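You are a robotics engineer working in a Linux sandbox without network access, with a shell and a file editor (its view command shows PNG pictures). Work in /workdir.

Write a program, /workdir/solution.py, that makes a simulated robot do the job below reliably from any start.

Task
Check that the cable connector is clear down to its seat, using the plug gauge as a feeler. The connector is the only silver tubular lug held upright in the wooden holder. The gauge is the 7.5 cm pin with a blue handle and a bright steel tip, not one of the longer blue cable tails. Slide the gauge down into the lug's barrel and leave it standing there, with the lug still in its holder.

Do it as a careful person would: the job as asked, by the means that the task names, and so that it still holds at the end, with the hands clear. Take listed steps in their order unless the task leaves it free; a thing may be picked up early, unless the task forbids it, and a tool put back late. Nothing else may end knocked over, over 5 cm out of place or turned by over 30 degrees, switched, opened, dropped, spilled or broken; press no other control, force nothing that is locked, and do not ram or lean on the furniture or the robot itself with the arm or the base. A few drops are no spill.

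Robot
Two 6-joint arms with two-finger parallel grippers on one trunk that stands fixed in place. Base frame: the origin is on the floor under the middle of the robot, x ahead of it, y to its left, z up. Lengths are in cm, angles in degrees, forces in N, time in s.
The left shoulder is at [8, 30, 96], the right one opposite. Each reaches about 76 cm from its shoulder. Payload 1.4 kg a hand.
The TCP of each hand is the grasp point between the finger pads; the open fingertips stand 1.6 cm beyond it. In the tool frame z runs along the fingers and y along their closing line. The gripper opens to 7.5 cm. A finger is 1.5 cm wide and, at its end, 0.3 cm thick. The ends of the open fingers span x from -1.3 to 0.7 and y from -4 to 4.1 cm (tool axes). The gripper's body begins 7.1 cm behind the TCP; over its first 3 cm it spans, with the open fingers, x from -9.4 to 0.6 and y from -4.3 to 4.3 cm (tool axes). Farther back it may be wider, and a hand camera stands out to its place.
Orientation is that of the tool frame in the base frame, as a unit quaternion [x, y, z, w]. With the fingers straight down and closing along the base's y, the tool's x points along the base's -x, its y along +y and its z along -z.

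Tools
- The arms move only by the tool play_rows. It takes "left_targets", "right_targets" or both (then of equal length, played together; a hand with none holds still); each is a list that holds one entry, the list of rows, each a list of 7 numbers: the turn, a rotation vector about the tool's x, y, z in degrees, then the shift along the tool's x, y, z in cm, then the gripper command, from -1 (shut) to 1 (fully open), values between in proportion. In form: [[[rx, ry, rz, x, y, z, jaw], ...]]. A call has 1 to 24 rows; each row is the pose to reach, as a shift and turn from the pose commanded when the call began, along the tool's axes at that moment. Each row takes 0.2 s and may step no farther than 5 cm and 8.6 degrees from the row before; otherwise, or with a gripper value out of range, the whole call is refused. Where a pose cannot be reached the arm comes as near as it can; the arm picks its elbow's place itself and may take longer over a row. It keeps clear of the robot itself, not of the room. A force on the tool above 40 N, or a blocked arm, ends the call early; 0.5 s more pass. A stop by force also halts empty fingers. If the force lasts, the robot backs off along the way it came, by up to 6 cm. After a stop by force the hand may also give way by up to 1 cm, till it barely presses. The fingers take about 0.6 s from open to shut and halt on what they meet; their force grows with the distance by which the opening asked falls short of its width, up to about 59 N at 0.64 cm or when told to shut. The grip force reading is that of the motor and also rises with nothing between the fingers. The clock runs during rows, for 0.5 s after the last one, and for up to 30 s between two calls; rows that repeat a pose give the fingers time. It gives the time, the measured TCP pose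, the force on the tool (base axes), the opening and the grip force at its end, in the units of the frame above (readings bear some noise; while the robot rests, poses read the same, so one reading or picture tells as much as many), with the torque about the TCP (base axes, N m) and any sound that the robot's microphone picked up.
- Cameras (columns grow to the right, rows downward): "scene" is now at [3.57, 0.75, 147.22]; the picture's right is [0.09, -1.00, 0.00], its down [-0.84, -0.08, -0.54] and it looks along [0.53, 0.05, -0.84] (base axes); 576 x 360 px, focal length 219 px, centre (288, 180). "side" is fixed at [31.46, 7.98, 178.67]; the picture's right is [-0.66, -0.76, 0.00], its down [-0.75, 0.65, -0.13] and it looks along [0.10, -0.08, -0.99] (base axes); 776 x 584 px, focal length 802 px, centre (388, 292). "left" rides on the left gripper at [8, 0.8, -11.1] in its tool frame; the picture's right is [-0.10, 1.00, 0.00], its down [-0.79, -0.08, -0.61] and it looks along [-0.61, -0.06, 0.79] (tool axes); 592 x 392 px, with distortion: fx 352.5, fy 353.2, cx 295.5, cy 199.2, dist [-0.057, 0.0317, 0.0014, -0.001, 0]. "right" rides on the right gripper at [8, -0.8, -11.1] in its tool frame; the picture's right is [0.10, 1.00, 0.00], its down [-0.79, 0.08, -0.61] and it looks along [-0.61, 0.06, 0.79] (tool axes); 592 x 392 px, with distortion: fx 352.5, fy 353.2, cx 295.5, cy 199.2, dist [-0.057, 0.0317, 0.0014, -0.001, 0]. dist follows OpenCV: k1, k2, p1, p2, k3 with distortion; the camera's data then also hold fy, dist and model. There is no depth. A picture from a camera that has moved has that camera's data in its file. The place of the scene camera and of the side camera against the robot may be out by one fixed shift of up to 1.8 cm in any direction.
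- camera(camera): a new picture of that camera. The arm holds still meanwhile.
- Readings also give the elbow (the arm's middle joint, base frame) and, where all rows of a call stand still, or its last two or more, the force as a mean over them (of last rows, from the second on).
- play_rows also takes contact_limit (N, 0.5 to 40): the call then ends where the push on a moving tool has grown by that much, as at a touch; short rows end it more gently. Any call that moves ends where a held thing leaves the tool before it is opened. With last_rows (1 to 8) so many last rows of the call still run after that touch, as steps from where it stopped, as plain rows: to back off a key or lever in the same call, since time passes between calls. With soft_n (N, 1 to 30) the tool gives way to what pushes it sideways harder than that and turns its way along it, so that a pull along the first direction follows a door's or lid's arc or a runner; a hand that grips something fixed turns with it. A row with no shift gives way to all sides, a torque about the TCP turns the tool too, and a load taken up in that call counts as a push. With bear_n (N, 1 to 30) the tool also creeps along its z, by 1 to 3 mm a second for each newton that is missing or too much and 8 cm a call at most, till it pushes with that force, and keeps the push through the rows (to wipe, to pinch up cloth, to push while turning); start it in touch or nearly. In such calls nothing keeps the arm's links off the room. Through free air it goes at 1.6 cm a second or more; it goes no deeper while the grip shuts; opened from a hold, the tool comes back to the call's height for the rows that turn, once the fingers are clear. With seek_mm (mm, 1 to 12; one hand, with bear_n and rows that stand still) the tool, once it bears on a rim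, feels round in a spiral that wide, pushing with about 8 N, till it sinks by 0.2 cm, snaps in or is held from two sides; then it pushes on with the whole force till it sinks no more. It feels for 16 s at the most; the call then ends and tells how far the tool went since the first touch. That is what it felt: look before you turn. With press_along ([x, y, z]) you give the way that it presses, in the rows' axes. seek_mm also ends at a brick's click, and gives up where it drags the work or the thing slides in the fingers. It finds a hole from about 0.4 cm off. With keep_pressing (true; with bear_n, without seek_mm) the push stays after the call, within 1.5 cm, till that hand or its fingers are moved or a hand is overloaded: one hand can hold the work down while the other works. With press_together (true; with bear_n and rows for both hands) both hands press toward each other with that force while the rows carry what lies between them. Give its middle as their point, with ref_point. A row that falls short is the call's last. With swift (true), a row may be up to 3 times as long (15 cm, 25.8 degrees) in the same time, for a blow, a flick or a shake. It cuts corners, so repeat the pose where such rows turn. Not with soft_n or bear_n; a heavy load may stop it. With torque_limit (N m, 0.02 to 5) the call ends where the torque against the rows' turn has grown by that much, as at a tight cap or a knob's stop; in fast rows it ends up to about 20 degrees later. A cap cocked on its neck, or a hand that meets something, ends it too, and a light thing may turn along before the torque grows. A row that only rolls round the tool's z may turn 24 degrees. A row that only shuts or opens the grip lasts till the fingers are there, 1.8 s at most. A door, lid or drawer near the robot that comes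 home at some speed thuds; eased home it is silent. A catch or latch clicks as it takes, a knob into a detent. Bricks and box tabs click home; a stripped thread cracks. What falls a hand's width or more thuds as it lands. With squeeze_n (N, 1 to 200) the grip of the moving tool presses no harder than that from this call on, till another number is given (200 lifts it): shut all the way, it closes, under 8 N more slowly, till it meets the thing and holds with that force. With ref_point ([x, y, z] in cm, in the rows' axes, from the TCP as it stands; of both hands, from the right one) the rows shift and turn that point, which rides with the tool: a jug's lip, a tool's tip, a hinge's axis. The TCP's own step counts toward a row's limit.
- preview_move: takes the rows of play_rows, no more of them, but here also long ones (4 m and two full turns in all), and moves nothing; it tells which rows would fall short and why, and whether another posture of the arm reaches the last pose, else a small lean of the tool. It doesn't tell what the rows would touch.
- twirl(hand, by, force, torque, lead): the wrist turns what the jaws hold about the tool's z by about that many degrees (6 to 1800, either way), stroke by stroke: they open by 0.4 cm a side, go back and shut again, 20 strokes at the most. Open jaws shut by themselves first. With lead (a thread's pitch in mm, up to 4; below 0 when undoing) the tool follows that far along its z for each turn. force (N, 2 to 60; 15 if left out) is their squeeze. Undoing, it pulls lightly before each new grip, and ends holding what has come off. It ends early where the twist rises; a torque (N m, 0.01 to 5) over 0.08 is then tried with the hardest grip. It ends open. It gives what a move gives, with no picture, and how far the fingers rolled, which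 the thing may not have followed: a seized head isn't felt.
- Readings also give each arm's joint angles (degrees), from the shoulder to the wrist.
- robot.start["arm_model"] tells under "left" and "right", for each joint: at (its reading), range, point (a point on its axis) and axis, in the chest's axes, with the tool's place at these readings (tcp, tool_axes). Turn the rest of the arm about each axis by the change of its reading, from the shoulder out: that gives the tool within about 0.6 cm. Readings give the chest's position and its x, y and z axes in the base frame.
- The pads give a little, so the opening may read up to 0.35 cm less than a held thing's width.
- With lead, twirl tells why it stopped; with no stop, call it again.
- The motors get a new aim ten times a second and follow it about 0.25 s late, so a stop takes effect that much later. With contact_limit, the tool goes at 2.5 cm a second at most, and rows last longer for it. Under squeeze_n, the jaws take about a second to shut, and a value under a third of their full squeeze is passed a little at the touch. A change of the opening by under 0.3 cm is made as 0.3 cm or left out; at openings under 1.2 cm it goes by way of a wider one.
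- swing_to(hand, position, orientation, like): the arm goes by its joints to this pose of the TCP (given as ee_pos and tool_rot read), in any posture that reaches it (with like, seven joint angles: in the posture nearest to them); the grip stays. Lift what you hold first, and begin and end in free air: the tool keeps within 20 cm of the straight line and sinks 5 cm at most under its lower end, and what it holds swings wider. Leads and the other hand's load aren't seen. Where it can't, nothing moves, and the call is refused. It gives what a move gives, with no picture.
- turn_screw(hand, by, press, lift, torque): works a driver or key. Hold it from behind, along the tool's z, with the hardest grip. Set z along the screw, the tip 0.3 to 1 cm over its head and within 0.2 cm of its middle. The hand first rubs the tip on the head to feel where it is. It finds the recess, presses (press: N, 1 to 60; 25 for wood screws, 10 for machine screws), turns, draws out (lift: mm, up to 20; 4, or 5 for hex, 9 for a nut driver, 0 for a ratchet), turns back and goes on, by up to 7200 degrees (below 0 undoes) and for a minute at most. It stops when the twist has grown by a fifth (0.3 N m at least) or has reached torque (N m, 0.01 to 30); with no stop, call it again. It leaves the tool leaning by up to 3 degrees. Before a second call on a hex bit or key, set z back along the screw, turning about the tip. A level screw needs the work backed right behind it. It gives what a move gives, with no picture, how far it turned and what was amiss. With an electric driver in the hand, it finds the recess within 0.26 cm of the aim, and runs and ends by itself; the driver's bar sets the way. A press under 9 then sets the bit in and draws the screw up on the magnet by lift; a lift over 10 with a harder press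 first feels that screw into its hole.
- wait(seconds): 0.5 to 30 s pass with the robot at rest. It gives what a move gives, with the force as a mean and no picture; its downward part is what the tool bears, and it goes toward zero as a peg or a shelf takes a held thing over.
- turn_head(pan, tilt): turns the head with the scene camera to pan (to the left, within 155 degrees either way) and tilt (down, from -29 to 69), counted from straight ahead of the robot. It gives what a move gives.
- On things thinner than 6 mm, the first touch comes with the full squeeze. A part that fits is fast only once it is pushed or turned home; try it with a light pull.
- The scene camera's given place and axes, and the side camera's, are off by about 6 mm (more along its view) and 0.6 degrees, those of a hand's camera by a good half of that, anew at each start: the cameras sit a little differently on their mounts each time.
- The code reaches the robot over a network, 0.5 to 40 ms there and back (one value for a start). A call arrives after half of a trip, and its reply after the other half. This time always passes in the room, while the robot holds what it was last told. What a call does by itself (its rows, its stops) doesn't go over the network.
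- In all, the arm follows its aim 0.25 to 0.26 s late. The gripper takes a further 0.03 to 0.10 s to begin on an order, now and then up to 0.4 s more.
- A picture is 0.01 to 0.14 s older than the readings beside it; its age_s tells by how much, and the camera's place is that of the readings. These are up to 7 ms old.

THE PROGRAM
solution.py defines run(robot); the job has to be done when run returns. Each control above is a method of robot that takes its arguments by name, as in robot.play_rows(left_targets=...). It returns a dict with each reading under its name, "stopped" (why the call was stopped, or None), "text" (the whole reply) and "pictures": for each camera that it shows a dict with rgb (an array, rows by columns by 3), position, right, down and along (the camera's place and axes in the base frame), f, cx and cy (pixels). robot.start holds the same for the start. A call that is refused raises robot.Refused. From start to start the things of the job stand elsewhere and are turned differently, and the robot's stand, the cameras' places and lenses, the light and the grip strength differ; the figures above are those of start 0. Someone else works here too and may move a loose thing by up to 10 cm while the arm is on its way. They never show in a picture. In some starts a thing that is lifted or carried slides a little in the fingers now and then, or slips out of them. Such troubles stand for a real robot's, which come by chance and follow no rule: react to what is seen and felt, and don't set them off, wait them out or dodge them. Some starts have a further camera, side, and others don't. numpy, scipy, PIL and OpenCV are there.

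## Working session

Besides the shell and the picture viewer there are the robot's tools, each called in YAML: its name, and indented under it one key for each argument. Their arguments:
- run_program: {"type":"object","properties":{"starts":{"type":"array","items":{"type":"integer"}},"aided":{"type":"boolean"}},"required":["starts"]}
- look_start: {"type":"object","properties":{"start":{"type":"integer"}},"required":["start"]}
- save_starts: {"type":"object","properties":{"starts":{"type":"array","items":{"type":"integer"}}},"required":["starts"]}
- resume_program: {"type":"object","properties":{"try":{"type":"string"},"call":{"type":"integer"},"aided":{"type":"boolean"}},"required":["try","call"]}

Start 0 reads:
time_s: 0.0
left_ee_pos: [39.85, 30.21, 88.51]
left_tool_rot: [0.002, 1.0, 0.003, 0.005]
left_force: [0.7, 0.1, -0.4]
left_wrist_torque: [-0.01, -0.02, 0.01]
left_grip_width: 7.5
left_finger_force: 0.0
left_joint angles: [-0.2, 26.6, 0.0, 93.4, 59.5, 90.3, -0.4]
left_elbow: [19.79, 30.0, 119.58]
right_ee_pos: [39.39, -30.04, 88.43]
right_tool_rot: [0.0, 1.0, 0.003, -0.007]
right_force: [-1.0, 0.1, -0.4]
right_wrist_torque: [0.0, 0.03, 0.02]
right_grip_width: 7.5
right_finger_force: 0.1
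right_joint angles: [-0.2, 26.9, 0.0, 93.3, 60.6, 89.7, -0.2]
right_elbow: [20.0, -30.0, 119.48]
chest position: [-0.01, 0.01, 96.0]
chest axes: [[1.0, 0.0, 0.0], [0.0, 1.0, 0.0], [0.0, 0.0, 1.0]]
head pan, tilt: [5.2, 57.6]
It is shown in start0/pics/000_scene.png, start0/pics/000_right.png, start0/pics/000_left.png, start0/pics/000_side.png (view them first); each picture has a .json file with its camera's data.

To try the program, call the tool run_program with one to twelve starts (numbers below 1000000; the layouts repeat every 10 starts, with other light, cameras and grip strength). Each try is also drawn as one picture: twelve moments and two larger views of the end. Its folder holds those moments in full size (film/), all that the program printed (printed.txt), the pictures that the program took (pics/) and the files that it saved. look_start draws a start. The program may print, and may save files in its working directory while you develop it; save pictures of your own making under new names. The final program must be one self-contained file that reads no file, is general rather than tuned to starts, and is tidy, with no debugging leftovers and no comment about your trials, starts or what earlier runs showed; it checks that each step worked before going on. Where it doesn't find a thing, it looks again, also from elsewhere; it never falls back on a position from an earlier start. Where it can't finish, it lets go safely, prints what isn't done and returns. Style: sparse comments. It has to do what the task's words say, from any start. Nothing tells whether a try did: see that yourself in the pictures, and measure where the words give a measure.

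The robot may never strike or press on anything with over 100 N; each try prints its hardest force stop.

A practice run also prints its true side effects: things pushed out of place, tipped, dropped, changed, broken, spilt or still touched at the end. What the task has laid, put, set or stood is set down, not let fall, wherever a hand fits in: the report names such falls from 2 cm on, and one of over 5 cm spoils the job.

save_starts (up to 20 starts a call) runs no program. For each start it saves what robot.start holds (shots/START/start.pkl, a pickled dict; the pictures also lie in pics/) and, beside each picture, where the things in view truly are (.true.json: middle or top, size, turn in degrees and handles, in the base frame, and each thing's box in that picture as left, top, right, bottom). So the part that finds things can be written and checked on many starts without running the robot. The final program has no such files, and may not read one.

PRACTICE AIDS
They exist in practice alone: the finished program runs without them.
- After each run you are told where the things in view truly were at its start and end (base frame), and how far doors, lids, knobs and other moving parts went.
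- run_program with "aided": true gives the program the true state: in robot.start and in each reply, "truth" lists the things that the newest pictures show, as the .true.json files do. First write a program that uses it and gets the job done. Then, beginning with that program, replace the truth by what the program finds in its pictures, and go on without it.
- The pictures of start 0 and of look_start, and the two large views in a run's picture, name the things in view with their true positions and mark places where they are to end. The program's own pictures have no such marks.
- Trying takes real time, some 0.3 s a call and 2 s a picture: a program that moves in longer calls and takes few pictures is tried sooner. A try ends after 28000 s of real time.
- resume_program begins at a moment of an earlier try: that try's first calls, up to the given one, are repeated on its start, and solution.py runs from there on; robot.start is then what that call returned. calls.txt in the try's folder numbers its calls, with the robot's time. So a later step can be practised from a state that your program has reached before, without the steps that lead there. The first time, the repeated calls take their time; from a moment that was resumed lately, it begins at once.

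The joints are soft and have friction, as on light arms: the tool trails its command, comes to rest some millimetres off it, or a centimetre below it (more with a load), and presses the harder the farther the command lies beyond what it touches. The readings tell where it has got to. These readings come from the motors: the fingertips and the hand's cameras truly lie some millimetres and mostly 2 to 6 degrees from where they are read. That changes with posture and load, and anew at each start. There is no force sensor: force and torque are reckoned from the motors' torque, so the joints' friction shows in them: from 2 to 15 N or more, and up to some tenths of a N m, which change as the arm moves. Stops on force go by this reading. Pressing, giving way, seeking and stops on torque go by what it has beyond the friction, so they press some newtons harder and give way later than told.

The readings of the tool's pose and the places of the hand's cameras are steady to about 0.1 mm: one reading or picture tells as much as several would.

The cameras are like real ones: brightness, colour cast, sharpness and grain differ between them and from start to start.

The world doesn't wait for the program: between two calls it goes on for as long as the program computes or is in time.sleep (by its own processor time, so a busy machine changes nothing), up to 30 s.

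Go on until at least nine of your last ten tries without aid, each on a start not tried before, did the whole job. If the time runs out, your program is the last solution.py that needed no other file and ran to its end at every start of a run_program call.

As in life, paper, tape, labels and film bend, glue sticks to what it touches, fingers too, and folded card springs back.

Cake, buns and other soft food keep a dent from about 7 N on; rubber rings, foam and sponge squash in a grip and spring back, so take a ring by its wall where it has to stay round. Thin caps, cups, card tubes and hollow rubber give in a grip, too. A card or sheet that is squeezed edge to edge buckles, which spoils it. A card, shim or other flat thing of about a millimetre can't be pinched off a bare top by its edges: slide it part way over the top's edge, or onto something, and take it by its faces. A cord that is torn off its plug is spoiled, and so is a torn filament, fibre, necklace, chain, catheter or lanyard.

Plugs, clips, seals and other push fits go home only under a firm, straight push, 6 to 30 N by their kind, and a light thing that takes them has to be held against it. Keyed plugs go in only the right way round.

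```bash
cd /workdir; ls -laR . | head -50; for f in start0/pics/*.json; do echo $f; cat $f; echo; done; nproc; free -g; python3 -c "import numpy, scipy, cv2, PIL; print(numpy.__version__, scipy.__version__, cv2.__version__, PIL.__version__)"; pip list 2>/dev/null
```

```text
.:
total 16
drwxr-xr-x  4 agent agent 4096 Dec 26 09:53 .
drwxr-xr-x 22 root  root  4096 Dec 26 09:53 ..
drwxr-xr-x  2 agent agent 4096 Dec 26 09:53 pics
drwxr-xr-x  3 agent agent 4096 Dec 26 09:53 start0

./pics:
total 8
drwxr-xr-x 2 agent agent 4096 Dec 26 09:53 .
drwxr-xr-x 4 agent agent 4096 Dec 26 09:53 ..

./start0:
total 12
drwxr-xr-x 3 agent agent 4096 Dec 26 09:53 .
drwxr-xr-x 4 agent agent 4096 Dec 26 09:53 ..
drwxr-xr-x 2 agent agent 4096 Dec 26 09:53 pics

./start0/pics:
total 1484
drwxr-xr-x 2 agent agent   4096 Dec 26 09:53 .
drwxr-xr-x 3 agent agent   4096 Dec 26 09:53 ..
-rw-r--r-- 1 agent agent    271 Jan  1  1970 000_left.json
-rw-r--r-- 1 agent agent 243465 Jan  1  1970 000_left.png
-rw-r--r-- 1 agent agent    273 Jan  1  1970 000_right.json
-rw-r--r-- 1 agent agent 319476 Jan  1  1970 000_right.png
-rw-r--r-- 1 agent agent    194 Jan  1  1970 000_scene.json
-rw-r--r-- 1 agent agent 362817 Jan  1  1970 000_scene.png
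-rw-r--r-- 1 agent agent    195 Jan  1  1970 000_side.json
-rw-r--r-- 1 agent agent 565071 Jan  1  1970 000_side.png
start0/pics/000_left.json
{"position": [31.7, 30.95, 99.46], "right": [0.1014, 0.9948, 0.0056], "down": [0.7812, -0.0831, 0.6187], "along": [0.6159, -0.0583, -0.7857], "f": 352.5, "cx": 295.5, "cy": 199.2, "fy": 353.2, "dist": [-0.057, 0.0317, 0.0014, -0.001, 0], "model": "radial", "age_s": 0.05}
start0/pics/000_right.json
{"position": [31.41, -30.93, 99.55], "right": [-0.0974, 0.9953, 0.0068], "down": [0.7965, 0.0739, 0.6001], "along": [0.5967, 0.0638, -0.7999], "f": 352.5, "cx": 295.5, "cy": 199.2, "fy": 353.2, "dist": [-0.057, 0.0317, 0.0014, -0.001, 0], "model": "radial", "age_s": 0.041}
start0/pics/000_scene.json
{"position": [3.57, 0.75, 147.22], "right": [0.0912, -0.9958, 0.0], "down": [-0.8409, -0.0771, -0.5356], "along": [0.5334, 0.0489, -0.8444], "f": 219.0, "cx": 288.0, "cy": 180.0, "age_s": 0.049}
start0/pics/000_side.json
{"position": [31.46, 7.98, 178.67], "right": [-0.6553, -0.7554, 0.0], "down": [-0.749, 0.6498, -0.1293], "along": [0.0976, -0.0847, -0.9916], "f": 802.3, "cx": 388.0, "cy": 292.0, "age_s": 0.021}
2
               total        used        free      shared  buff/cache   available
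Mem:               3           0           3           0           0           3
Swap:              0           0           0
2.3.5 1.16.1 4.12.0 12.3.0
```

View /workdir/start0/pics/000_scene.png

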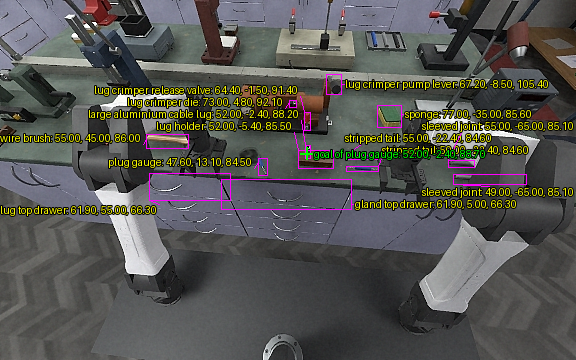

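View /workdir/start0/pics/000_side.png

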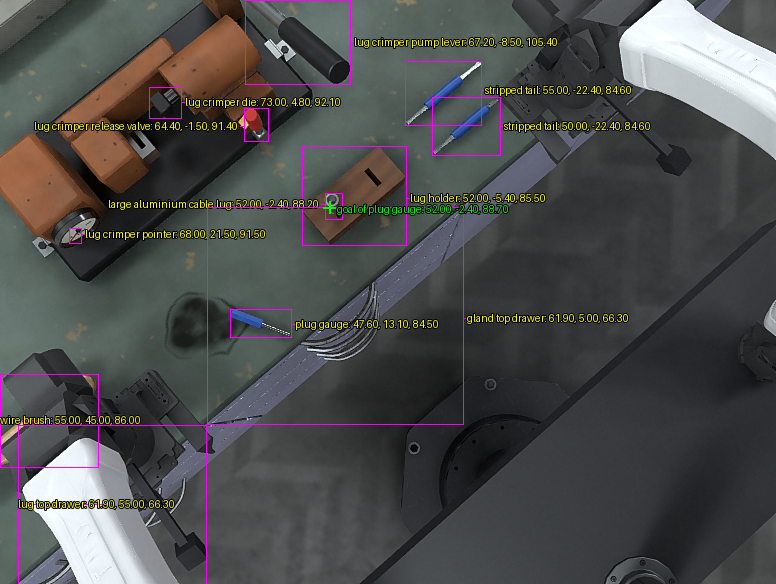

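View /workdir/start0/pics/000_left.png

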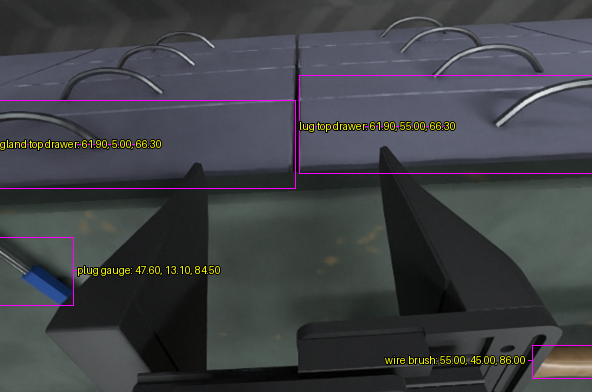

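View /workdir/start0/pics/000_right.png

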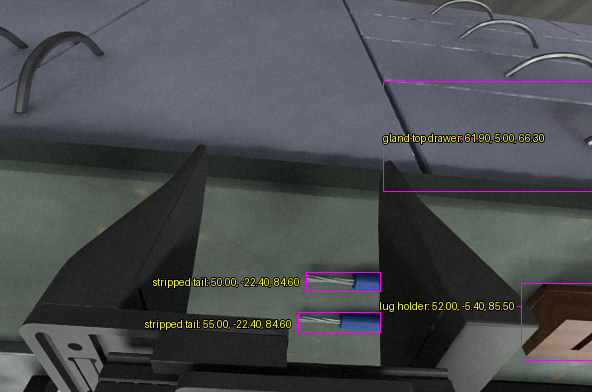

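save_starts:
  starts: [0,1,2,3,4,5,6,7,8,9,10,11,12,13,14,15,16,17,18,19]

```text
shots/0: start.pkl, pics/000_scene.true.json, pics/000_right.true.json, pics/000_left.true.json, pics/000_side.true.json
shots/1: start.pkl, pics/000_scene.true.json, pics/000_right.true.json, pics/000_left.true.json, pics/000_side.true.json
shots/2: start.pkl, pics/000_scene.true.json, pics/000_right.true.json, pics/000_left.true.json, pics/000_side.true.json
shots/3: start.pkl, pics/000_scene.true.json, pics/000_right.true.json, pics/000_left.true.json, pics/000_side.true.json
shots/4: start.pkl, pics/000_scene.true.json, pics/000_right.true.json, pics/000_left.true.json, pics/000_side.true.json
shots/5: start.pkl, pics/000_scene.true.json, pics/000_right.true.json, pics/000_left.true.json, pics/000_side.true.json
shots/6: start.pkl, pics/000_scene.true.json, pics/000_right.true.json, pics/000_left.true.json, pics/000_side.true.json
shots/7: start.pkl, pics/000_scene.true.json, pics/000_right.true.json, pics/000_left.true.json, pics/000_side.true.json
shots/8: start.pkl, pics/000_scene.true.json, pics/000_right.true.json, pics/000_left.true.json, pics/000_side.true.json
shots/9: start.pkl, pics/000_scene.true.json, pics/000_right.true.json, pics/000_left.true.json, pics/000_side.true.json
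shots/10: start.pkl, pics/000_scene.true.json, pics/000_right.true.json, pics/000_left.true.json, pics/000_side.true.json
shots/11: start.pkl, pics/000_scene.true.json, pics/000_right.true.json, pics/000_left.true.json, pics/000_side.true.json
shots/12: start.pkl, pics/000_scene.true.json, pics/000_right.true.json, pics/000_left.true.json, pics/000_side.true.json
shots/13: start.pkl, pics/000_scene.true.json, pics/000_right.true.json, pics/000_left.true.json, pics/000_side.true.json
shots/14: start.pkl, pics/000_scene.true.json, pics/000_right.true.json, pics/000_left.true.json, pics/000_side.true.json
shots/15: start.pkl, pics/000_scene.true.json, pics/000_right.true.json, pics/000_left.true.json, pics/000_side.true.json
shots/16: start.pkl, pics/000_scene.true.json, pics/000_right.true.json, pics/000_left.true.json, pics/000_side.true.json
shots/17: start.pkl, pics/000_scene.true.json, pics/000_right.true.json, pics/000_left.true.json, pics/000_side.true.json
shots/18: start.pkl, pics/000_scene.true.json, pics/000_right.true.json, pics/000_left.true.json, pics/000_side.true.json
shots/19: start.pkl, pics/000_scene.true.json, pics/000_right.true.json, pics/000_left.true.json, pics/000_side.true.json
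```

```bash
cd /workdir; ls shots/0 shots/0/pics shots/1/pics; cat shots/0/pics/000_side.true.json; echo; python3 -c "
import pickle
s=pickle.load(open('shots/0/start.pkl','rb'))
for k,v in s.items():
    if k=='pictures':
        for c,p in v.items(): print(c,{a:(b if a!='rgb' else b.shape) for a,b in p.items()})
    else: print(k,repr(v))
"
```

```text
shots/0:
pics
start.pkl

shots/0/pics:
000_left.json
000_left.png
000_left.true.json
000_right.json
000_right.png
000_right.true.json
000_scene.json
000_scene.png
000_scene.true.json
000_side.json
000_side.png
000_side.true.json

shots/1/pics:
000_left.json
000_left.png
000_left.true.json
000_right.json
000_right.png
000_right.true.json
000_scene.json
000_scene.png
000_scene.true.json
000_side.json
000_side.png
000_side.true.json
{"time_s": 0.0, "things": [{"name": "plug gauge", "centre": [47.6, 13.1, 84.5], "size": [7.5, 1.2, 1.1], "yaw": -152.0, "tilt": 0, "foot_top_z": [84.0, 85.1], "box": [230, 309, 291, 337]}, {"name": "first lug barrel", "top": [52.0, -2.4, 88.7], "size": [1.0, 1.0], "yaw": -180.0}, {"name": "stripped tail", "centre": [50.0, -22.4, 84.6], "size": [12.0, 1.3, 1.2], "yaw": -90.0, "tilt": 0, "foot_top_z": [84.0, 85.2], "box": [432, 97, 500, 155]}, {"name": "stripped tail", "centre": [55.0, -22.4, 84.6], "size": [12.0, 1.3, 1.2], "yaw": -90.0, "tilt": 0, "foot_top_z": [84.0, 85.2], "box": [405, 61, 481, 125]}, {"name": "wire brush", "centre": [55.0, 45.0, 86.0], "size": [26.6, 3.0, 4.0], "yaw": -90.0, "tilt": 0, "foot_top_z": [84.0, 88.0], "handles": [[55.0, 52.6, 87.3]], "box": [0, 374, 98, 467]}, {"name": "lug holder", "centre": [52.0, -5.4, 85.5], "size": [5.0, 12.0, 3.0], "yaw": -180.0, "tilt": 0, "foot_top_z": [84.0, 87.0], "box": [302, 146, 406, 245]}, {"name": "lug crimper pointer", "centre":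 [68.0, 21.5, 91.5], "moves": "turns", "axis": [1.0, 0.0, 0.0], "pivot": [69.0, 21.5, 91.5], "now": 0.0, "shut_open": [0.0, 240.0], "box": [69, 228, 81, 243]}, {"name": "large aluminium cable lug", "centre": [52.0, -2.4, 88.2], "size": [2.1, 1.6, 6.9], "yaw": -180.0, "tilt": 0, "foot_top_z": [84.8, 91.7], "box": [325, 193, 342, 219]}, {"name": "sleeved joint", "centre": [49.0, -65.0, 85.1], "size": [24.0, 2.5, 2.3], "yaw": -90.0, "tilt": 0, "foot_top_z": [84.0, 86.3]}, {"name": "sponge", "centre": [77.0, -35.0, 85.6], "corners": [[73.1, -38.7, 84.3], [81.9, -37.2, 84.3], [80.9, -31.3, 84.3], [72.1, -32.8, 85.7]], "top_z": 87.2}, {"name": "lug crimper release valve", "centre": [64.4, -1.5, 91.4], "handles": [[64.4, -1.5, 93.2]], "moves": "turns", "axis": [-1.0, 0.0, 0.0], "pivot": [64.4, -1.5, 88.5], "now": 90.0, "shut_open": [0.0, 90.0], "box": [244, 108, 268, 141]}, {"name": "sleeved joint", "centre": [55.0, -65.0, 85.1], "size": [24.0, 2.5, 2.3], "yaw": -90.0, "tilt": 0, "foot_top_z": [84.0, 86.3]}, {"name": "lug crimper pump lever", "centre": [67.2, -8.5, 105.4], "handles": [[60.0, -8.5, 109.0]], "moves": "turns", "axis": [0.0, -1.0, 0.0], "pivot": [81.0, -8.5, 98.5], "now": -0.0, "shut_open": [0.0, 32.0], "box": [245, 0, 350, 84]}, {"name": "lug top drawer", "centre": [61.9, 55.0, 66.3], "handles": [[41.6, 55.0, 70.6]], "moves": "slides", "axis": [-1.0, 0.0, 0.0], "now": 0.0, "shut_open": [0.0, 36.0], "box": [18, 425, 206, 584]}, {"name": "gland top drawer", "centre": [61.9, 5.0, 66.3], "handles": [[41.6, 5.0, 70.6]], "moves": "slides", "axis": [-1.0, 0.0, 0.0], "now": 0.0, "shut_open": [0.0, 36.0], "box": [207, 207, 463, 424]}, {"name": "lug crimper die", "centre": [73.0, 4.8, 92.1], "moves": "slides", "axis": [0.0, 1.0, 0.0], "now": 0.0, "shut_open": [0.0, 4.0], "box":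 [149, 87, 181, 118]}]}
stopped None
text 'time_s: 0.0\nleft_ee_pos: [39.85, 30.21, 88.51]\nleft_tool_rot: [0.002, 1.0, 0.003, 0.005]\nleft_force: [0.7, 0.1, -0.4]\nleft_wrist_torque: [-0.01, -0.02, 0.01]\nleft_grip_width: 7.5\nleft_finger_force: 0.0\nleft_joint angles: [-0.2, 26.6, 0.0, 93.4, 59.5, 90.3, -0.4]\nleft_elbow: [19.79, 30.0, 119.58]\nright_ee_pos: [39.39, -30.04, 88.43]\nright_tool_rot: [0.0, 1.0, 0.003, -0.007]\nright_force: [-1.0, 0.1, -0.4]\nright_wrist_torque: [0.0, 0.03, 0.02]\nright_grip_width: 7.5\nright_finger_force: 0.1\nright_joint angles: [-0.2, 26.9, 0.0, 93.3, 60.6, 89.7, -0.2]\nright_elbow: [20.0, -30.0, 119.48]\nchest position: [-0.01, 0.01, 96.0]\nchest axes: [[1.0, 0.0, 0.0], [0.0, 1.0, 0.0], [0.0, 0.0, 1.0]]\nhead pan, tilt: [5.2, 57.6]'
time_s 0.0
left_ee_pos [39.85, 30.21, 88.51]
left_tool_rot [0.002, 1.0, 0.003, 0.005]
left_force [0.7, 0.1, -0.4]
left_wrist_torque [-0.01, -0.02, 0.01]
left_grip_width 7.5
left_finger_force 0.0
left_joint angles [-0.2, 26.6, 0.0, 93.4, 59.5, 90.3, -0.4]
left_elbow [19.79, 30.0, 119.58]
right_ee_pos [39.39, -30.04, 88.43]
right_tool_rot [0.0, 1.0, 0.003, -0.007]
right_force [-1.0, 0.1, -0.4]
right_wrist_torque [0.0, 0.03, 0.02]
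right_grip_width 7.5
right_finger_force 0.1
right_joint angles [-0.2, 26.9, 0.0, 93.3, 60.6, 89.7, -0.2]
right_elbow [20.0, -30.0, 119.48]
chest position [-0.01, 0.01, 96.0]
chest axes [[1.0, 0.0, 0.0], [0.0, 1.0, 0.0], [0.0, 0.0, 1.0]]
head pan, tilt [5.2, 57.6]
scene {'position': array([  3.57,   0.75, 147.22]), 'right': array([ 0.0912, -0.9958,  0.    ]), 'down': array([-0.8409, -0.0771, -0.5356]), 'along': array([ 0.5334,  0.0489, -0.8444]), 'f': 219.0, 'cx': 288.0, 'cy': 180.0, 'age_s': 0.049, 'rgb': (360, 576, 3)}
right {'position': array([ 31.41, -30.93,  99.55]), 'right': array([-0.0974,  0.9953,  0.0068]), 'down': array([0.7965, 0.0739, 0.6001]), 'along': array([ 0.5967,  0.0638, -0.7999]), 'f': 352.5, 'cx': 295.5, 'cy': 199.2, 'fy': 353.2, 'dist': array([-0.057 ,  0.0317,  0.0014, -0.001 ,  0.    ]), 'model': 'radial', 'age_s': 0.041, 'rgb': (392, 592, 3)}
left {'position': array([31.7 , 30.95, 99.46]), 'right': array([0.1014, 0.9948, 0.0056]), 'down': array([ 0.7812, -0.0831,  0.6187]), 'along': array([ 0.6159, -0.0583, -0.7857]), 'f': 352.5, 'cx': 295.5, 'cy': 199.2, 'fy': 353.2, 'dist': array([-0.057 ,  0.0317,  0.0014, -0.001 ,  0.    ]), 'model': 'radial', 'age_s': 0.05, 'rgb': (392, 592, 3)}
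side {'position': array([ 31.46,   7.98, 178.67]), 'right': array([-0.6553, -0.7554,  0.    ]), 'down': array([-0.749 ,  0.6498, -0.1293]), 'along': array([ 0.0976, -0.0847, -0.9916]), 'f': 802.3, 'cx': 388.0, 'cy': 292.0, 'age_s': 0.021, 'rgb': (584, 776, 3)}
arm_model {'left': {'at': [-0.16, 26.56, 0.0, 93.41, 59.47, 90.29, -0.36], 'range': [[-148.0, 173.0], [-88.0, 118.0], [0.0, 0.0], [2.0, 175.0], [-88.0, 88.0], [2.0, 178.0], [-118.0, 118.0]], 'point': [[6.0, 30.0, -4.09], [8.0, 30.0, 0.0], [8.0, 30.0, 0.0], [19.8, 30.04, 23.61], [44.03, 30.1, 16.57], [48.05, 30.12, 9.21], [44.13, 30.12, 5.64]], 'axis': [[0.0, 0.0, -1.0], [-0.0028, 1.0, 0.0], [0.0, 0.0, 0.0], [-0.0028, 1.0, 0.0], [-0.0028, 1.0, 0.0], [1.0, 0.0028, 0.0099], [-0.0098, -0.0051, 0.9999]], 'slides': [False, False, False, False, False, False, False], 'tcp': [39.86, 30.21, -7.5], 'tool_axes': [[-0.9999, 0.0035, -0.0098], [0.0034, 1.0, 0.0052], [0.0098, 0.0051, -0.9999]]}, 'right': {'at': [-0.21, 26.92, 0.0, 93.32, 60.61, 89.7, -0.25], 'range': [[-148.0, 173.0], [-88.0, 118.0], [0.0, 0.0], [2.0, 175.0], [-88.0, 88.0], [2.0, 178.0], [-118.0, 118.0]], 'point': [[6.0, -30.0, -4.09], [8.0, -30.0, 0.0], [8.0, -30.0, 0.0], [19.95, -30.05, 23.54], [44.14, -30.14, 16.38], [47.98, -30.15, 8.93], [43.98, -30.12, 5.45]], 'axis': [[0.0, 0.0, 1.0], [0.0036, 1.0, 0.0], [0.0, 0.0, 0.0], [0.0036, 1.0, 0.0], [0.0036, 1.0, 0.0], [-0.9999, 0.0036, 0.0148], [-0.0148, 0.0053, -0.9999]], 'slides': [False, False, False, False, False, False, False], 'tcp': [39.39, -30.05, -7.58], 'tool_axes': [[-0.9999, -0.0006, 0.0148], [-0.0006, 1.0, 0.0053], [-0.0148, 0.0053, -0.9999]]}}
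```

```bash
cd /workdir; python3 -c "
import pickle,json,os
for i in range(20):
    s=pickle.load(open(f'shots/{i}/start.pkl','rb'))
    print(i,list(s['pictures']), s['left_ee_pos'], s['right_ee_pos'], s.get('chest position'), s.get('head pan, tilt'))
    for c in ['scene','side']:
        if c in s['pictures']:
            p=s['pictures'][c]; print('   ',c,p['position'],p['rgb'].shape,p['f'])
    t=json.load(open(f'shots/{i}/pics/000_scene.true.json'))
    t=t if isinstance(t,list) else t.get('things',t)
    for o in t:
        if any(k in o['name'] for k in ['gauge','cable lug','holder','tail']): print('      ',{k:v for k,v in o.items() if k not in ('box',)})
"
```

```text
0 ['scene', 'right', 'left', 'side'] [39.85, 30.21, 88.51] [39.39, -30.04, 88.43] [-0.01, 0.01, 96.0] [5.2, 57.6]
    scene [  3.57   0.75 147.22] (360, 576, 3) 219.0
    side [ 31.46   7.98 178.67] (584, 776, 3) 802.3
       {'name': 'plug gauge', 'centre': [47.6, 13.1, 84.5], 'size': [7.5, 1.2, 1.1], 'yaw': -152.0, 'tilt': 0, 'foot_top_z': [84.0, 85.1]}
       {'name': 'stripped tail', 'centre': [50.0, -22.4, 84.6], 'size': [12.0, 1.3, 1.2], 'yaw': -90.0, 'tilt': 0, 'foot_top_z': [84.0, 85.2]}
       {'name': 'stripped tail', 'centre': [55.0, -22.4, 84.6], 'size': [12.0, 1.3, 1.2], 'yaw': -90.0, 'tilt': 0, 'foot_top_z': [84.0, 85.2]}
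       {'name': 'lug holder', 'centre': [52.0, -5.4, 85.5], 'size': [5.0, 12.0, 3.0], 'yaw': -180.0, 'tilt': 0, 'foot_top_z': [84.0, 87.0]}
       {'name': 'large aluminium cable lug', 'centre': [52.0, -2.4, 88.2], 'size': [2.1, 1.6, 6.9], 'yaw': -180.0, 'tilt': 0, 'foot_top_z': [84.8, 91.7]}
1 ['scene', 'right', 'left', 'side'] [39.77, 30.32, 88.49] [39.54, -29.73, 88.4] [0.0, -0.0, 96.01] [30.3, 46.2]
    scene [  3.76   4.89 149.02] (360, 576, 3) 274.0
    side [ 16.95  14.12 175.25] (584, 776, 3) 802.3
       {'name': 'plug gauge', 'centre': [50.7, 19.9, 84.5], 'size': [7.5, 1.2, 1.1], 'yaw': 94.0, 'tilt': 0, 'foot_top_z': [84.0, 85.1]}
       {'name': 'stripped tail', 'centre': [45.0, -15.6, 84.6], 'size': [12.0, 1.3, 1.2], 'yaw': -90.0, 'tilt': 0, 'foot_top_z': [84.0, 85.2]}
       {'name': 'stripped tail', 'centre': [50.0, -15.6, 84.6], 'size': [12.0, 1.3, 1.2], 'yaw': -90.0, 'tilt': 0, 'foot_top_z': [84.0, 85.2]}
       {'name': 'large aluminium cable lug', 'centre': [47.0, 4.4, 88.2], 'size': [2.1, 1.6, 6.9], 'yaw': 180.0, 'tilt': 0, 'foot_top_z': [84.8, 91.7]}
       {'name': 'lug holder', 'centre': [47.0, 1.4, 85.5], 'size': [5.0, 12.0, 3.0], 'yaw': -180.0, 'tilt': 0, 'foot_top_z': [84.0, 87.0]}
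2 ['scene', 'right', 'left', 'side'] [39.72, 30.07, 88.6] [39.42, -30.0, 88.52] [0.01, -0.0, 96.0] [25.1, 46.0]
    scene [  4.18   4.12 149.04] (360, 576, 3) 283.4
    side [ 19.02  16.46 175.04] (584, 776, 3) 802.3
       {'name': 'plug gauge', 'centre': [52.7, 20.2, 84.5], 'size': [7.5, 1.2, 1.1], 'yaw': 128.0, 'tilt': 0, 'foot_top_z': [84.0, 85.1]}
       {'name': 'stripped tail', 'centre': [45.0, -12.5, 84.6], 'size': [12.0, 1.3, 1.2], 'yaw': -90.0, 'tilt': 0, 'foot_top_z': [84.0, 85.2]}
       {'name': 'stripped tail', 'centre': [50.0, -12.5, 84.6], 'size': [12.0, 1.3, 1.2], 'yaw': -90.0, 'tilt': 0, 'foot_top_z': [84.0, 85.2]}
       {'name': 'large aluminium cable lug', 'centre': [47.0, 7.5, 88.2], 'size': [2.1, 1.6, 6.9], 'yaw': -180.0, 'tilt': 0, 'foot_top_z': [84.8, 91.7]}
       {'name': 'lug holder', 'centre': [47.0, 4.5, 85.5], 'size': [5.0, 12.0, 3.0], 'yaw': -180.0, 'tilt': 0, 'foot_top_z': [84.0, 87.0]}
3 ['scene', 'right', 'left', 'side'] [39.74, 30.0, 88.54] [40.01, -30.14, 88.59] [-0.0, -0.0, 96.01] [-26.5, 58.7]
    scene [  2.61  -3.59 147.07] (360, 576, 3) 290.8
    side [ 34.18  16.11 177.99] (584, 776, 3) 802.3
       {'name': 'plug gauge', 'centre': [45.3, 3.7, 84.5], 'size': [7.5, 1.2, 1.1], 'yaw': 137.0, 'tilt': 0, 'foot_top_z': [84.0, 85.1]}
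       {'name': 'lug holder', 'centre': [47.0, -29.0, 85.5], 'size': [5.0, 12.0, 3.0], 'yaw': 180.0, 'tilt': 0, 'foot_top_z': [84.0, 87.0]}
       {'name': 'large aluminium cable lug', 'centre': [47.0, -26.0, 88.2], 'size': [2.1, 1.6, 6.9], 'yaw': 180.0, 'tilt': 0, 'foot_top_z': [84.8, 91.7]}
       {'name': 'stripped tail', 'centre': [45.0, -46.0, 84.6], 'size': [12.0, 1.3, 1.2], 'yaw': -90.0, 'tilt': 0, 'foot_top_z': [84.0, 85.2]}
       {'name': 'stripped tail', 'centre': [50.0, -46.0, 84.6], 'size': [12.0, 1.3, 1.2], 'yaw': -90.0, 'tilt': 0, 'foot_top_z': [84.0, 85.2]}
4 ['scene', 'right', 'left', 'side'] [39.76, 30.09, 88.58] [39.82, -30.05, 88.46] [-0.01, 0.0, 96.01] [-1.9, 47.8]
    scene [  4.9   -0.32 148.74] (360, 576, 3) 236.9
    side [ 17.64  -7.75 175.89] (584, 776, 3) 802.3
       {'name': 'plug gauge', 'centre': [48.9, -0.3, 84.5], 'size': [7.5, 1.2, 1.1], 'yaw': -147.0, 'tilt': 0, 'foot_top_z': [84.0, 85.1]}
       {'name': 'stripped tail', 'centre': [50.0, -36.4, 84.6], 'size': [12.0, 1.3, 1.2], 'yaw': -90.0, 'tilt': 0, 'foot_top_z': [84.0, 85.2]}
       {'name': 'lug holder', 'centre': [52.0, -19.4, 85.5], 'size': [5.0, 12.0, 3.0], 'yaw': -180.0, 'tilt': 0, 'foot_top_z': [84.0, 87.0]}
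       {'name': 'stripped tail', 'centre': [55.0, -36.4, 84.6], 'size': [12.0, 1.3, 1.2], 'yaw': -90.0, 'tilt': 0, 'foot_top_z': [84.0, 85.2]}
       {'name': 'large aluminium cable lug', 'centre': [52.0, -16.4, 88.2], 'size': [2.1, 1.6, 6.9], 'yaw': 180.0, 'tilt': 0, 'foot_top_z': [84.8, 91.7]}
5 ['scene', 'right', 'left', 'side'] [39.3, 29.89, 88.83] [39.93, -30.02, 88.43] [0.01, -0.01, 96.01] [-30.7, 52.5]
    scene [  3.07  -4.55 148.  ] (360, 576, 3) 287.6
    side [ 11.08   5.61 174.55] (584, 776, 3) 802.3
       {'name': 'plug gauge', 'centre': [44.4, -5.4, 84.5], 'size': [7.5, 1.2, 1.1], 'yaw': -91.0, 'tilt': 0, 'foot_top_z': [84.0, 85.1]}
       {'name': 'stripped tail', 'centre': [51.4, -33.0, 84.6], 'size': [12.0, 1.3, 1.2], 'yaw': -90.0, 'tilt': 0, 'foot_top_z': [84.0, 85.2]}
       {'name': 'stripped tail', 'centre': [56.4, -33.0, 84.6], 'size': [12.0, 1.3, 1.2], 'yaw': -90.0, 'tilt': 0, 'foot_top_z': [84.0, 85.2]}
       {'name': 'lug holder', 'centre': [53.4, -16.0, 85.5], 'size': [5.0, 12.0, 3.0], 'yaw': -180.0, 'tilt': 0, 'foot_top_z': [84.0, 87.0]}
       {'name': 'large aluminium cable lug', 'centre': [53.4, -13.0, 88.2], 'size': [2.1, 1.6, 6.9], 'yaw': -180.0, 'tilt': 0, 'foot_top_z': [84.8, 91.7]}
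6 ['scene', 'right', 'left', 'side'] [39.81, 29.78, 88.57] [39.85, -29.95, 88.45] [0.0, 0.0, 96.01] [5.6, 52.0]
    scene [  4.33   0.88 148.06] (360, 576, 3) 242.5
    side [ 22.41  -5.14 178.76] (584, 776, 3) 802.3
       {'name': 'plug gauge', 'centre': [43.5, 5.8, 84.5], 'size': [7.5, 1.2, 1.1], 'yaw': 101.0, 'tilt': 0, 'foot_top_z': [84.0, 85.1]}
       {'name': 'stripped tail', 'centre': [45.0, -34.8, 84.6], 'size': [12.0, 1.3, 1.2], 'yaw': -90.0, 'tilt': 0, 'foot_top_z': [84.0, 85.2]}
       {'name': 'stripped tail', 'centre': [50.0, -34.8, 84.6], 'size': [12.0, 1.3, 1.2], 'yaw': -90.0, 'tilt': 0, 'foot_top_z': [84.0, 85.2]}
       {'name': 'lug holder', 'centre': [47.0, -17.8, 85.5], 'size': [5.0, 12.0, 3.0], 'yaw': -180.0, 'tilt': 0, 'foot_top_z': [84.0, 87.0]}
       {'name': 'large aluminium cable lug', 'centre': [47.0, -14.8, 88.2], 'size': [2.1, 1.6, 6.9], 'yaw': 180.0, 'tilt': 0, 'foot_top_z': [84.8, 91.7]}
7 ['scene', 'right', 'left', 'side'] [39.71, 30.02, 88.55] [39.38, -29.96, 88.48] [-0.01, -0.0, 96.01] [-11.6, 47.2]
    scene [  4.77  -1.92 148.84] (360, 576, 3) 272.1
    side [ 26.76   2.84 178.34] (584, 776, 3) 802.3
       {'name': 'plug gauge', 'centre': [48.6, 15.5, 84.5], 'size': [7.5, 1.2, 1.1], 'yaw': -26.0, 'tilt': 0, 'foot_top_z': [84.0, 85.1]}
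       {'name': 'stripped tail', 'centre': [50.9, -28.0, 84.6], 'size': [12.0, 1.3, 1.2], 'yaw': -90.0, 'tilt': 0, 'foot_top_z': [84.0, 85.2]}
       {'name': 'stripped tail', 'centre': [55.9, -28.0, 84.6], 'size': [12.0, 1.3, 1.2], 'yaw': -90.0, 'tilt': 0, 'foot_top_z': [84.0, 85.2]}
       {'name': 'lug holder', 'centre': [52.9, -11.0, 85.5], 'size': [5.0, 12.0, 3.0], 'yaw': -180.0, 'tilt': 0, 'foot_top_z': [84.0, 87.0]}
       {'name': 'large aluminium cable lug', 'centre': [52.9, -8.0, 88.2], 'size': [2.1, 1.6, 6.9], 'yaw': -180.0, 'tilt': 0, 'foot_top_z': [84.8, 91.7]}
8 ['scene', 'right', 'left', 'side'] [39.75, 30.11, 88.92] [39.87, -30.0, 88.55] [0.01, -0.01, 96.01] [15.5, 48.9]
    scene [  4.43   2.51 148.57] (360, 576, 3) 268.0
    side [ 22.42  -7.67 178.92] (584, 776, 3) 802.3
       {'name': 'plug gauge', 'centre': [41.6, 21.5, 84.5], 'size': [7.5, 1.2, 1.1], 'yaw': -73.0, 'tilt': 0, 'foot_top_z': [84.0, 85.1]}
       {'name': 'stripped tail', 'centre': [45.0, -17.5, 84.6], 'size': [12.0, 1.3, 1.2], 'yaw': -90.0, 'tilt': 0, 'foot_top_z': [84.0, 85.2]}
       {'name': 'stripped tail', 'centre': [50.0, -17.5, 84.6], 'size': [12.0, 1.3, 1.2], 'yaw': -90.0, 'tilt': 0, 'foot_top_z': [84.0, 85.2]}
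       {'name': 'large aluminium cable lug', 'centre': [47.0, 2.5, 88.2], 'size': [2.1, 1.6, 6.9], 'yaw': -180.0, 'tilt': 0, 'foot_top_z': [84.8, 91.7]}
       {'name': 'lug holder', 'centre': [47.0, -0.5, 85.5], 'size': [5.0, 12.0, 3.0], 'yaw': -180.0, 'tilt': 0, 'foot_top_z': [84.0, 87.0]}
9 ['scene', 'right', 'left', 'side'] [39.78, 30.15, 88.47] [39.92, -30.3, 88.45] [0.02, 0.0, 96.0] [21.6, 57.3]
    scene [  3.07   3.04 147.26] (360, 576, 3) 244.6
    side [ 29.59  17.9  176.04] (584, 776, 3) 701.7
       {'name': 'plug gauge', 'centre': [62.8, 4.4, 84.5], 'size': [7.5, 1.2, 1.1], 'yaw': -176.0, 'tilt': 0, 'foot_top_z': [84.0, 85.1]}
       {'name': 'stripped tail', 'centre': [60.0, -25.1, 84.6], 'size': [12.0, 1.3, 1.2], 'yaw': -90.0, 'tilt': 0, 'foot_top_z': [84.0, 85.2]}
       {'name': 'stripped tail', 'centre': [65.0, -25.1, 84.6], 'size': [12.0, 1.3, 1.2], 'yaw': -90.0, 'tilt': 0, 'foot_top_z': [84.0, 85.2]}
       {'name': 'lug holder', 'centre': [62.0, -8.1, 85.5], 'size': [5.0, 12.0, 3.0], 'yaw': -180.0, 'tilt': 0, 'foot_top_z': [84.0, 87.0]}
       {'name': 'large aluminium cable lug', 'centre': [62.0, -5.1, 88.2], 'size': [2.1, 1.6, 6.9], 'yaw': -180.0, 'tilt': 0, 'foot_top_z': [84.8, 91.7]}
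10 ['scene', 'right', 'left', 'side'] [39.81, 30.15, 88.35] [39.38, -30.1, 88.48] [0.01, -0.01, 96.01] [12.2, 59.3]
    scene [  3.18   1.68 146.99] (360, 576, 3) 287.4
    side [ 27.87  10.07 178.04] (584, 776, 3) 802.3
       {'name': 'plug gauge', 'centre': [47.6, 13.1, 84.5], 'size': [7.5, 1.2, 1.1], 'yaw': -152.0, 'tilt': 0, 'foot_top_z': [84.0, 85.1]}
       {'name': 'stripped tail', 'centre': [50.0, -22.4, 84.6], 'size': [12.0, 1.3, 1.2], 'yaw': -90.0, 'tilt': 0, 'foot_top_z': [84.0, 85.2]}
       {'name': 'stripped tail', 'centre': [55.0, -22.4, 84.6], 'size': [12.0, 1.3, 1.2], 'yaw': -90.0, 'tilt': 0, 'foot_top_z': [84.0, 85.2]}
       {'name': 'lug holder', 'centre': [52.0, -5.4, 85.5], 'size': [5.0, 12.0, 3.0], 'yaw': -180.0, 'tilt': 0, 'foot_top_z': [84.0, 87.0]}
       {'name': 'large aluminium cable lug', 'centre': [52.0, -2.4, 88.2], 'size': [2.1, 1.6, 6.9], 'yaw': -180.0, 'tilt': 0, 'foot_top_z': [84.8, 91.7]}
11 ['scene', 'right', 'left', 'side'] [39.74, 30.25, 88.45] [39.58, -30.08, 88.45] [0.0, 0.01, 96.0] [12.6, 46.9]
    scene [  4.77   2.1  148.89] (360, 576, 3) 287.1
    side [ 13.31  12.48 174.54] (584, 776, 3) 802.3
       {'name': 'plug gauge', 'centre': [50.7, 19.9, 84.5], 'size': [7.5, 1.2, 1.1], 'yaw': 94.0, 'tilt': 0, 'foot_top_z': [84.0, 85.1]}
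       {'name': 'stripped tail', 'centre': [45.0, -15.6, 84.6], 'size': [12.0, 1.3, 1.2], 'yaw': -90.0, 'tilt': 0, 'foot_top_z': [84.0, 85.2]}
       {'name': 'stripped tail', 'centre': [50.0, -15.6, 84.6], 'size': [12.0, 1.3, 1.2], 'yaw': -90.0, 'tilt': 0, 'foot_top_z': [84.0, 85.2]}
       {'name': 'large aluminium cable lug', 'centre': [47.0, 4.4, 88.2], 'size': [2.1, 1.6, 6.9], 'yaw': 180.0, 'tilt': 0, 'foot_top_z': [84.8, 91.7]}
       {'name': 'lug holder', 'centre': [47.0, 1.4, 85.5], 'size': [5.0, 12.0, 3.0], 'yaw': -180.0, 'tilt': 0, 'foot_top_z': [84.0, 87.0]}
12 ['scene', 'right', 'left', 'side'] [39.74, 29.99, 88.59] [39.38, -29.93, 88.49] [0.01, 0.0, 96.02] [-3.7, 40.4]
    scene [  5.67  -0.66 150.02] (360, 576, 3) 258.0
    side [ 25.84 -16.13 176.76] (584, 776, 3) 721.2
       {'name': 'plug gauge', 'centre': [52.7, 20.2, 84.5], 'size': [7.5, 1.2, 1.1], 'yaw': 128.0, 'tilt': 0, 'foot_top_z': [84.0, 85.1]}
       {'name': 'stripped tail', 'centre': [45.0, -12.5, 84.6], 'size': [12.0, 1.3, 1.2], 'yaw': -90.0, 'tilt': 0, 'foot_top_z': [84.0, 85.2]}
       {'name': 'stripped tail', 'centre': [50.0, -12.5, 84.6], 'size': [12.0, 1.3, 1.2], 'yaw': -90.0, 'tilt': 0, 'foot_top_z': [84.0, 85.2]}
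       {'name': 'large aluminium cable lug', 'centre': [47.0, 7.5, 88.2], 'size': [2.1, 1.6, 6.9], 'yaw': -180.0, 'tilt': 0, 'foot_top_z': [84.8, 91.7]}
       {'name': 'lug holder', 'centre': [47.0, 4.5, 85.5], 'size': [5.0, 12.0, 3.0], 'yaw': -180.0, 'tilt': 0, 'foot_top_z': [84.0, 87.0]}
13 ['scene', 'right', 'left', 'side'] [39.76, 30.02, 88.49] [39.9, -29.74, 88.43] [0.0, 0.01, 95.99] [-25.2, 49.2]
    scene [  3.84  -3.97 148.5 ] (360, 576, 3) 259.0
    side [ 71.88  55.37 141.6 ] (584, 776, 3) 802.3
       {'name': 'plug gauge', 'centre': [45.3, 3.7, 84.5], 'size': [7.5, 1.2, 1.1], 'yaw': 137.0, 'tilt': 0, 'foot_top_z': [84.0, 85.1]}
       {'name': 'lug holder', 'centre': [47.0, -29.0, 85.5], 'size': [5.0, 12.0, 3.0], 'yaw': -180.0, 'tilt': 0, 'foot_top_z': [84.0, 87.0]}
       {'name': 'large aluminium cable lug', 'centre': [47.0, -26.0, 88.2], 'size': [2.1, 1.6, 6.9], 'yaw': 180.0, 'tilt': 0, 'foot_top_z': [84.8, 91.7]}
       {'name': 'stripped tail', 'centre': [45.0, -46.0, 84.6], 'size': [12.0, 1.3, 1.2], 'yaw': -90.0, 'tilt': 0, 'foot_top_z': [84.0, 85.2]}
       {'name': 'stripped tail', 'centre': [50.0, -46.0, 84.6], 'size': [12.0, 1.3, 1.2], 'yaw': -90.0, 'tilt': 0, 'foot_top_z': [84.0, 85.2]}
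14 ['scene', 'right', 'left', 'side'] [39.78, 30.22, 88.55] [39.82, -30.31, 88.45] [-0.01, -0.02, 96.0] [-17.5, 43.5]
    scene [  4.92  -3.   149.47] (360, 576, 3) 294.6
    side [ 31.51  -2.   179.09] (584, 776, 3) 802.3
       {'name': 'plug gauge', 'centre': [48.9, -0.3, 84.5], 'size': [7.5, 1.2, 1.1], 'yaw': -147.0, 'tilt': 0, 'foot_top_z': [84.0, 85.1]}
       {'name': 'stripped tail', 'centre': [50.0, -36.4, 84.6], 'size': [12.0, 1.3, 1.2], 'yaw': -90.0, 'tilt': 0, 'foot_top_z': [84.0, 85.2]}
       {'name': 'lug holder', 'centre': [52.0, -19.4, 85.5], 'size': [5.0, 12.0, 3.0], 'yaw': -180.0, 'tilt': 0, 'foot_top_z': [84.0, 87.0]}
       {'name': 'stripped tail', 'centre': [55.0, -36.4, 84.6], 'size': [12.0, 1.3, 1.2], 'yaw': -90.0, 'tilt': 0, 'foot_top_z': [84.0, 85.2]}
       {'name': 'large aluminium cable lug', 'centre': [52.0, -16.4, 88.2], 'size': [2.1, 1.6, 6.9], 'yaw': 180.0, 'tilt': 0, 'foot_top_z': [84.8, 91.7]}
15 ['scene', 'right', 'left', 'side'] [39.4, 30.05, 88.97] [39.96, -30.05, 88.49] [-0.0, 0.0, 96.0] [16.1, 45.8]
    scene [  4.75   2.69 149.07] (360, 576, 3) 260.1
    side [ 31.4    2.14 179.2 ] (584, 776, 3) 802.3
       {'name': 'plug gauge', 'centre': [44.4, -5.4, 84.5], 'size': [7.5, 1.2, 1.1], 'yaw': -91.0, 'tilt': 0, 'foot_top_z': [84.0, 85.1]}
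       {'name': 'stripped tail', 'centre': [51.4, -33.0, 84.6], 'size': [12.0, 1.3, 1.2], 'yaw': -90.0, 'tilt': 0, 'foot_top_z': [84.0, 85.2]}
       {'name': 'stripped tail', 'centre': [56.4, -33.0, 84.6], 'size': [12.0, 1.3, 1.2], 'yaw': -90.0, 'tilt': 0, 'foot_top_z': [84.0, 85.2]}
       {'name': 'lug holder', 'centre': [53.4, -16.0, 85.5], 'size': [5.0, 12.0, 3.0], 'yaw': -180.0, 'tilt': 0, 'foot_top_z': [84.0, 87.0]}
       {'name': 'large aluminium cable lug', 'centre': [53.4, -13.0, 88.2], 'size': [2.1, 1.6, 6.9], 'yaw': -180.0, 'tilt': 0, 'foot_top_z': [84.8, 91.7]}
16 ['scene', 'right', 'left', 'side'] [39.81, 30.09, 88.57] [39.86, -29.93, 88.44] [0.01, -0.01, 96.01] [11.1, 56.8]
    scene [  3.58   1.61 147.35] (360, 576, 3) 277.7
    side [ 32.29   7.37 179.52] (584, 776, 3) 694.2
       {'name': 'plug gauge', 'centre': [43.5, 5.8, 84.5], 'size': [7.5, 1.2, 1.1], 'yaw': 101.0, 'tilt': 0, 'foot_top_z': [84.0, 85.1]}
       {'name': 'stripped tail', 'centre': [45.0, -34.8, 84.6], 'size': [12.0, 1.3, 1.2], 'yaw': -90.0, 'tilt': 0, 'foot_top_z': [84.0, 85.2]}
       {'name': 'stripped tail', 'centre': [50.0, -34.8, 84.6], 'size': [12.0, 1.3, 1.2], 'yaw': -90.0, 'tilt': 0, 'foot_top_z': [84.0, 85.2]}
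       {'name': 'lug holder', 'centre': [47.0, -17.8, 85.5], 'size': [5.0, 12.0, 3.0], 'yaw': -180.0, 'tilt': 0, 'foot_top_z': [84.0, 87.0]}
       {'name': 'large aluminium cable lug', 'centre': [47.0, -14.8, 88.2], 'size': [2.1, 1.6, 6.9], 'yaw': 180.0, 'tilt': 0, 'foot_top_z': [84.8, 91.7]}
17 ['scene', 'right', 'left', 'side'] [39.72, 30.12, 88.61] [39.41, -30.03, 88.49] [0.02, -0.01, 95.99] [7.8, 52.4]
    scene [  4.23   1.21 148.  ] (360, 576, 3) 219.1
    side [  9.42  -8.73 173.14] (584, 776, 3) 802.3
       {'name': 'plug gauge', 'centre': [48.6, 15.5, 84.5], 'size': [7.5, 1.2, 1.1], 'yaw': -26.0, 'tilt': 0, 'foot_top_z': [84.0, 85.1]}
       {'name': 'stripped tail', 'centre': [50.9, -28.0, 84.6], 'size': [12.0, 1.3, 1.2], 'yaw': -90.0, 'tilt': 0, 'foot_top_z': [84.0, 85.2]}
       {'name': 'stripped tail', 'centre': [55.9, -28.0, 84.6], 'size': [12.0, 1.3, 1.2], 'yaw': -90.0, 'tilt': 0, 'foot_top_z': [84.0, 85.2]}
       {'name': 'lug holder', 'centre': [52.9, -11.0, 85.5], 'size': [5.0, 12.0, 3.0], 'yaw': -180.0, 'tilt': 0, 'foot_top_z': [84.0, 87.0]}
       {'name': 'large aluminium cable lug', 'centre': [52.9, -8.0, 88.2], 'size': [2.1, 1.6, 6.9], 'yaw': -180.0, 'tilt': 0, 'foot_top_z': [84.8, 91.7]}
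18 ['scene', 'right', 'left', 'side'] [39.95, 29.98, 89.81] [39.81, -30.03, 88.43] [0.0, 0.0, 96.02] [16.0, 55.7]
    scene [  3.55   2.34 147.5 ] (360, 576, 3) 290.3
    side [ 11.6    3.57 177.  ] (584, 776, 3) 802.3
       {'name': 'plug gauge', 'centre': [41.6, 21.5, 84.5], 'size': [7.5, 1.2, 1.1], 'yaw': -73.0, 'tilt': 0, 'foot_top_z': [84.0, 85.1]}
       {'name': 'stripped tail', 'centre': [45.0, -17.5, 84.6], 'size': [12.0, 1.3, 1.2], 'yaw': -90.0, 'tilt': 0, 'foot_top_z': [84.0, 85.2]}
       {'name': 'stripped tail', 'centre': [50.0, -17.5, 84.6], 'size': [12.0, 1.3, 1.2], 'yaw': -90.0, 'tilt': 0, 'foot_top_z': [84.0, 85.2]}
       {'name': 'large aluminium cable lug', 'centre': [47.0, 2.5, 88.2], 'size': [2.1, 1.6, 6.9], 'yaw': -180.0, 'tilt': 0, 'foot_top_z': [84.8, 91.7]}
       {'name': 'lug holder', 'centre': [47.0, -0.5, 85.5], 'size': [5.0, 12.0, 3.0], 'yaw': -180.0, 'tilt': 0, 'foot_top_z': [84.0, 87.0]}
19 ['scene', 'right', 'left', 'side'] [39.72, 30.29, 88.45] [39.84, -30.34, 88.41] [0.01, 0.0, 96.0] [4.1, 45.3]
    scene [  5.16   0.7  149.17] (360, 576, 3) 286.3
    side [ 31.56   0.96 178.88] (584, 776, 3) 802.3
       {'name': 'plug gauge', 'centre': [62.8, 4.4, 84.5], 'size': [7.5, 1.2, 1.1], 'yaw': -176.0, 'tilt': 0, 'foot_top_z': [84.0, 85.1]}
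       {'name': 'stripped tail', 'centre': [60.0, -25.1, 84.6], 'size': [12.0, 1.3, 1.2], 'yaw': -90.0, 'tilt': 0, 'foot_top_z': [84.0, 85.2]}
       {'name': 'stripped tail', 'centre': [65.0, -25.1, 84.6], 'size': [12.0, 1.3, 1.2], 'yaw': -90.0, 'tilt': 0, 'foot_top_z': [84.0, 85.2]}
       {'name': 'lug holder', 'centre': [62.0, -8.1, 85.5], 'size': [5.0, 12.0, 3.0], 'yaw': -180.0, 'tilt': 0, 'foot_top_z': [84.0, 87.0]}
       {'name': 'large aluminium cable lug', 'centre': [62.0, -5.1, 88.2], 'size': [2.1, 1.6, 6.9], 'yaw': -180.0, 'tilt': 0, 'foot_top_z': [84.8, 91.7]}
```

```bash
cd /workdir; mkdir -p dev; cat > dev/mont.py <<'E'
import sys,cv2,numpy as np
def mont(ims,cols,out,sc=1.0,labels=None):
    h=max(i.shape[0] for i in ims); w=max(i.shape[1] for i in ims)
    rows=(len(ims)+cols-1)//cols
    M=np.zeros((rows*h,cols*w,3),np.uint8)
    for k,i in enumerate(ims):
        i=i.copy()
        if labels: cv2.putText(i,str(labels[k]),(4,16),cv2.FONT_HERSHEY_SIMPLEX,0.55,(0,255,255),1,cv2.LINE_AA)
        M[k//cols*h:k//cols*h+i.shape[0],k%cols*w:k%cols*w+i.shape[1]]=i
    if sc!=1: M=cv2.resize(M,None,fx=sc,fy=sc,interpolation=cv2.INTER_AREA if sc<1 else cv2.INTER_CUBIC)
    cv2.imwrite(out,M)
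if __name__=='__main__':
    fs=sys.argv[4:]
    mont([cv2.imread(f) for f in fs],int(sys.argv[2]),sys.argv[1],float(sys.argv[3]),[f[-22:] for f in fs])
E
python3 dev/mont.py dev/m1.png 3 1 shots/{1,2,3,4,5,6,7,8,9}/pics/000_scene.png
python3 dev/mont.py dev/m2.png 3 0.75 shots/{1,2,3,4,5,6,7,8,9}/pics/000_side.png
```

```text
(no output)
```

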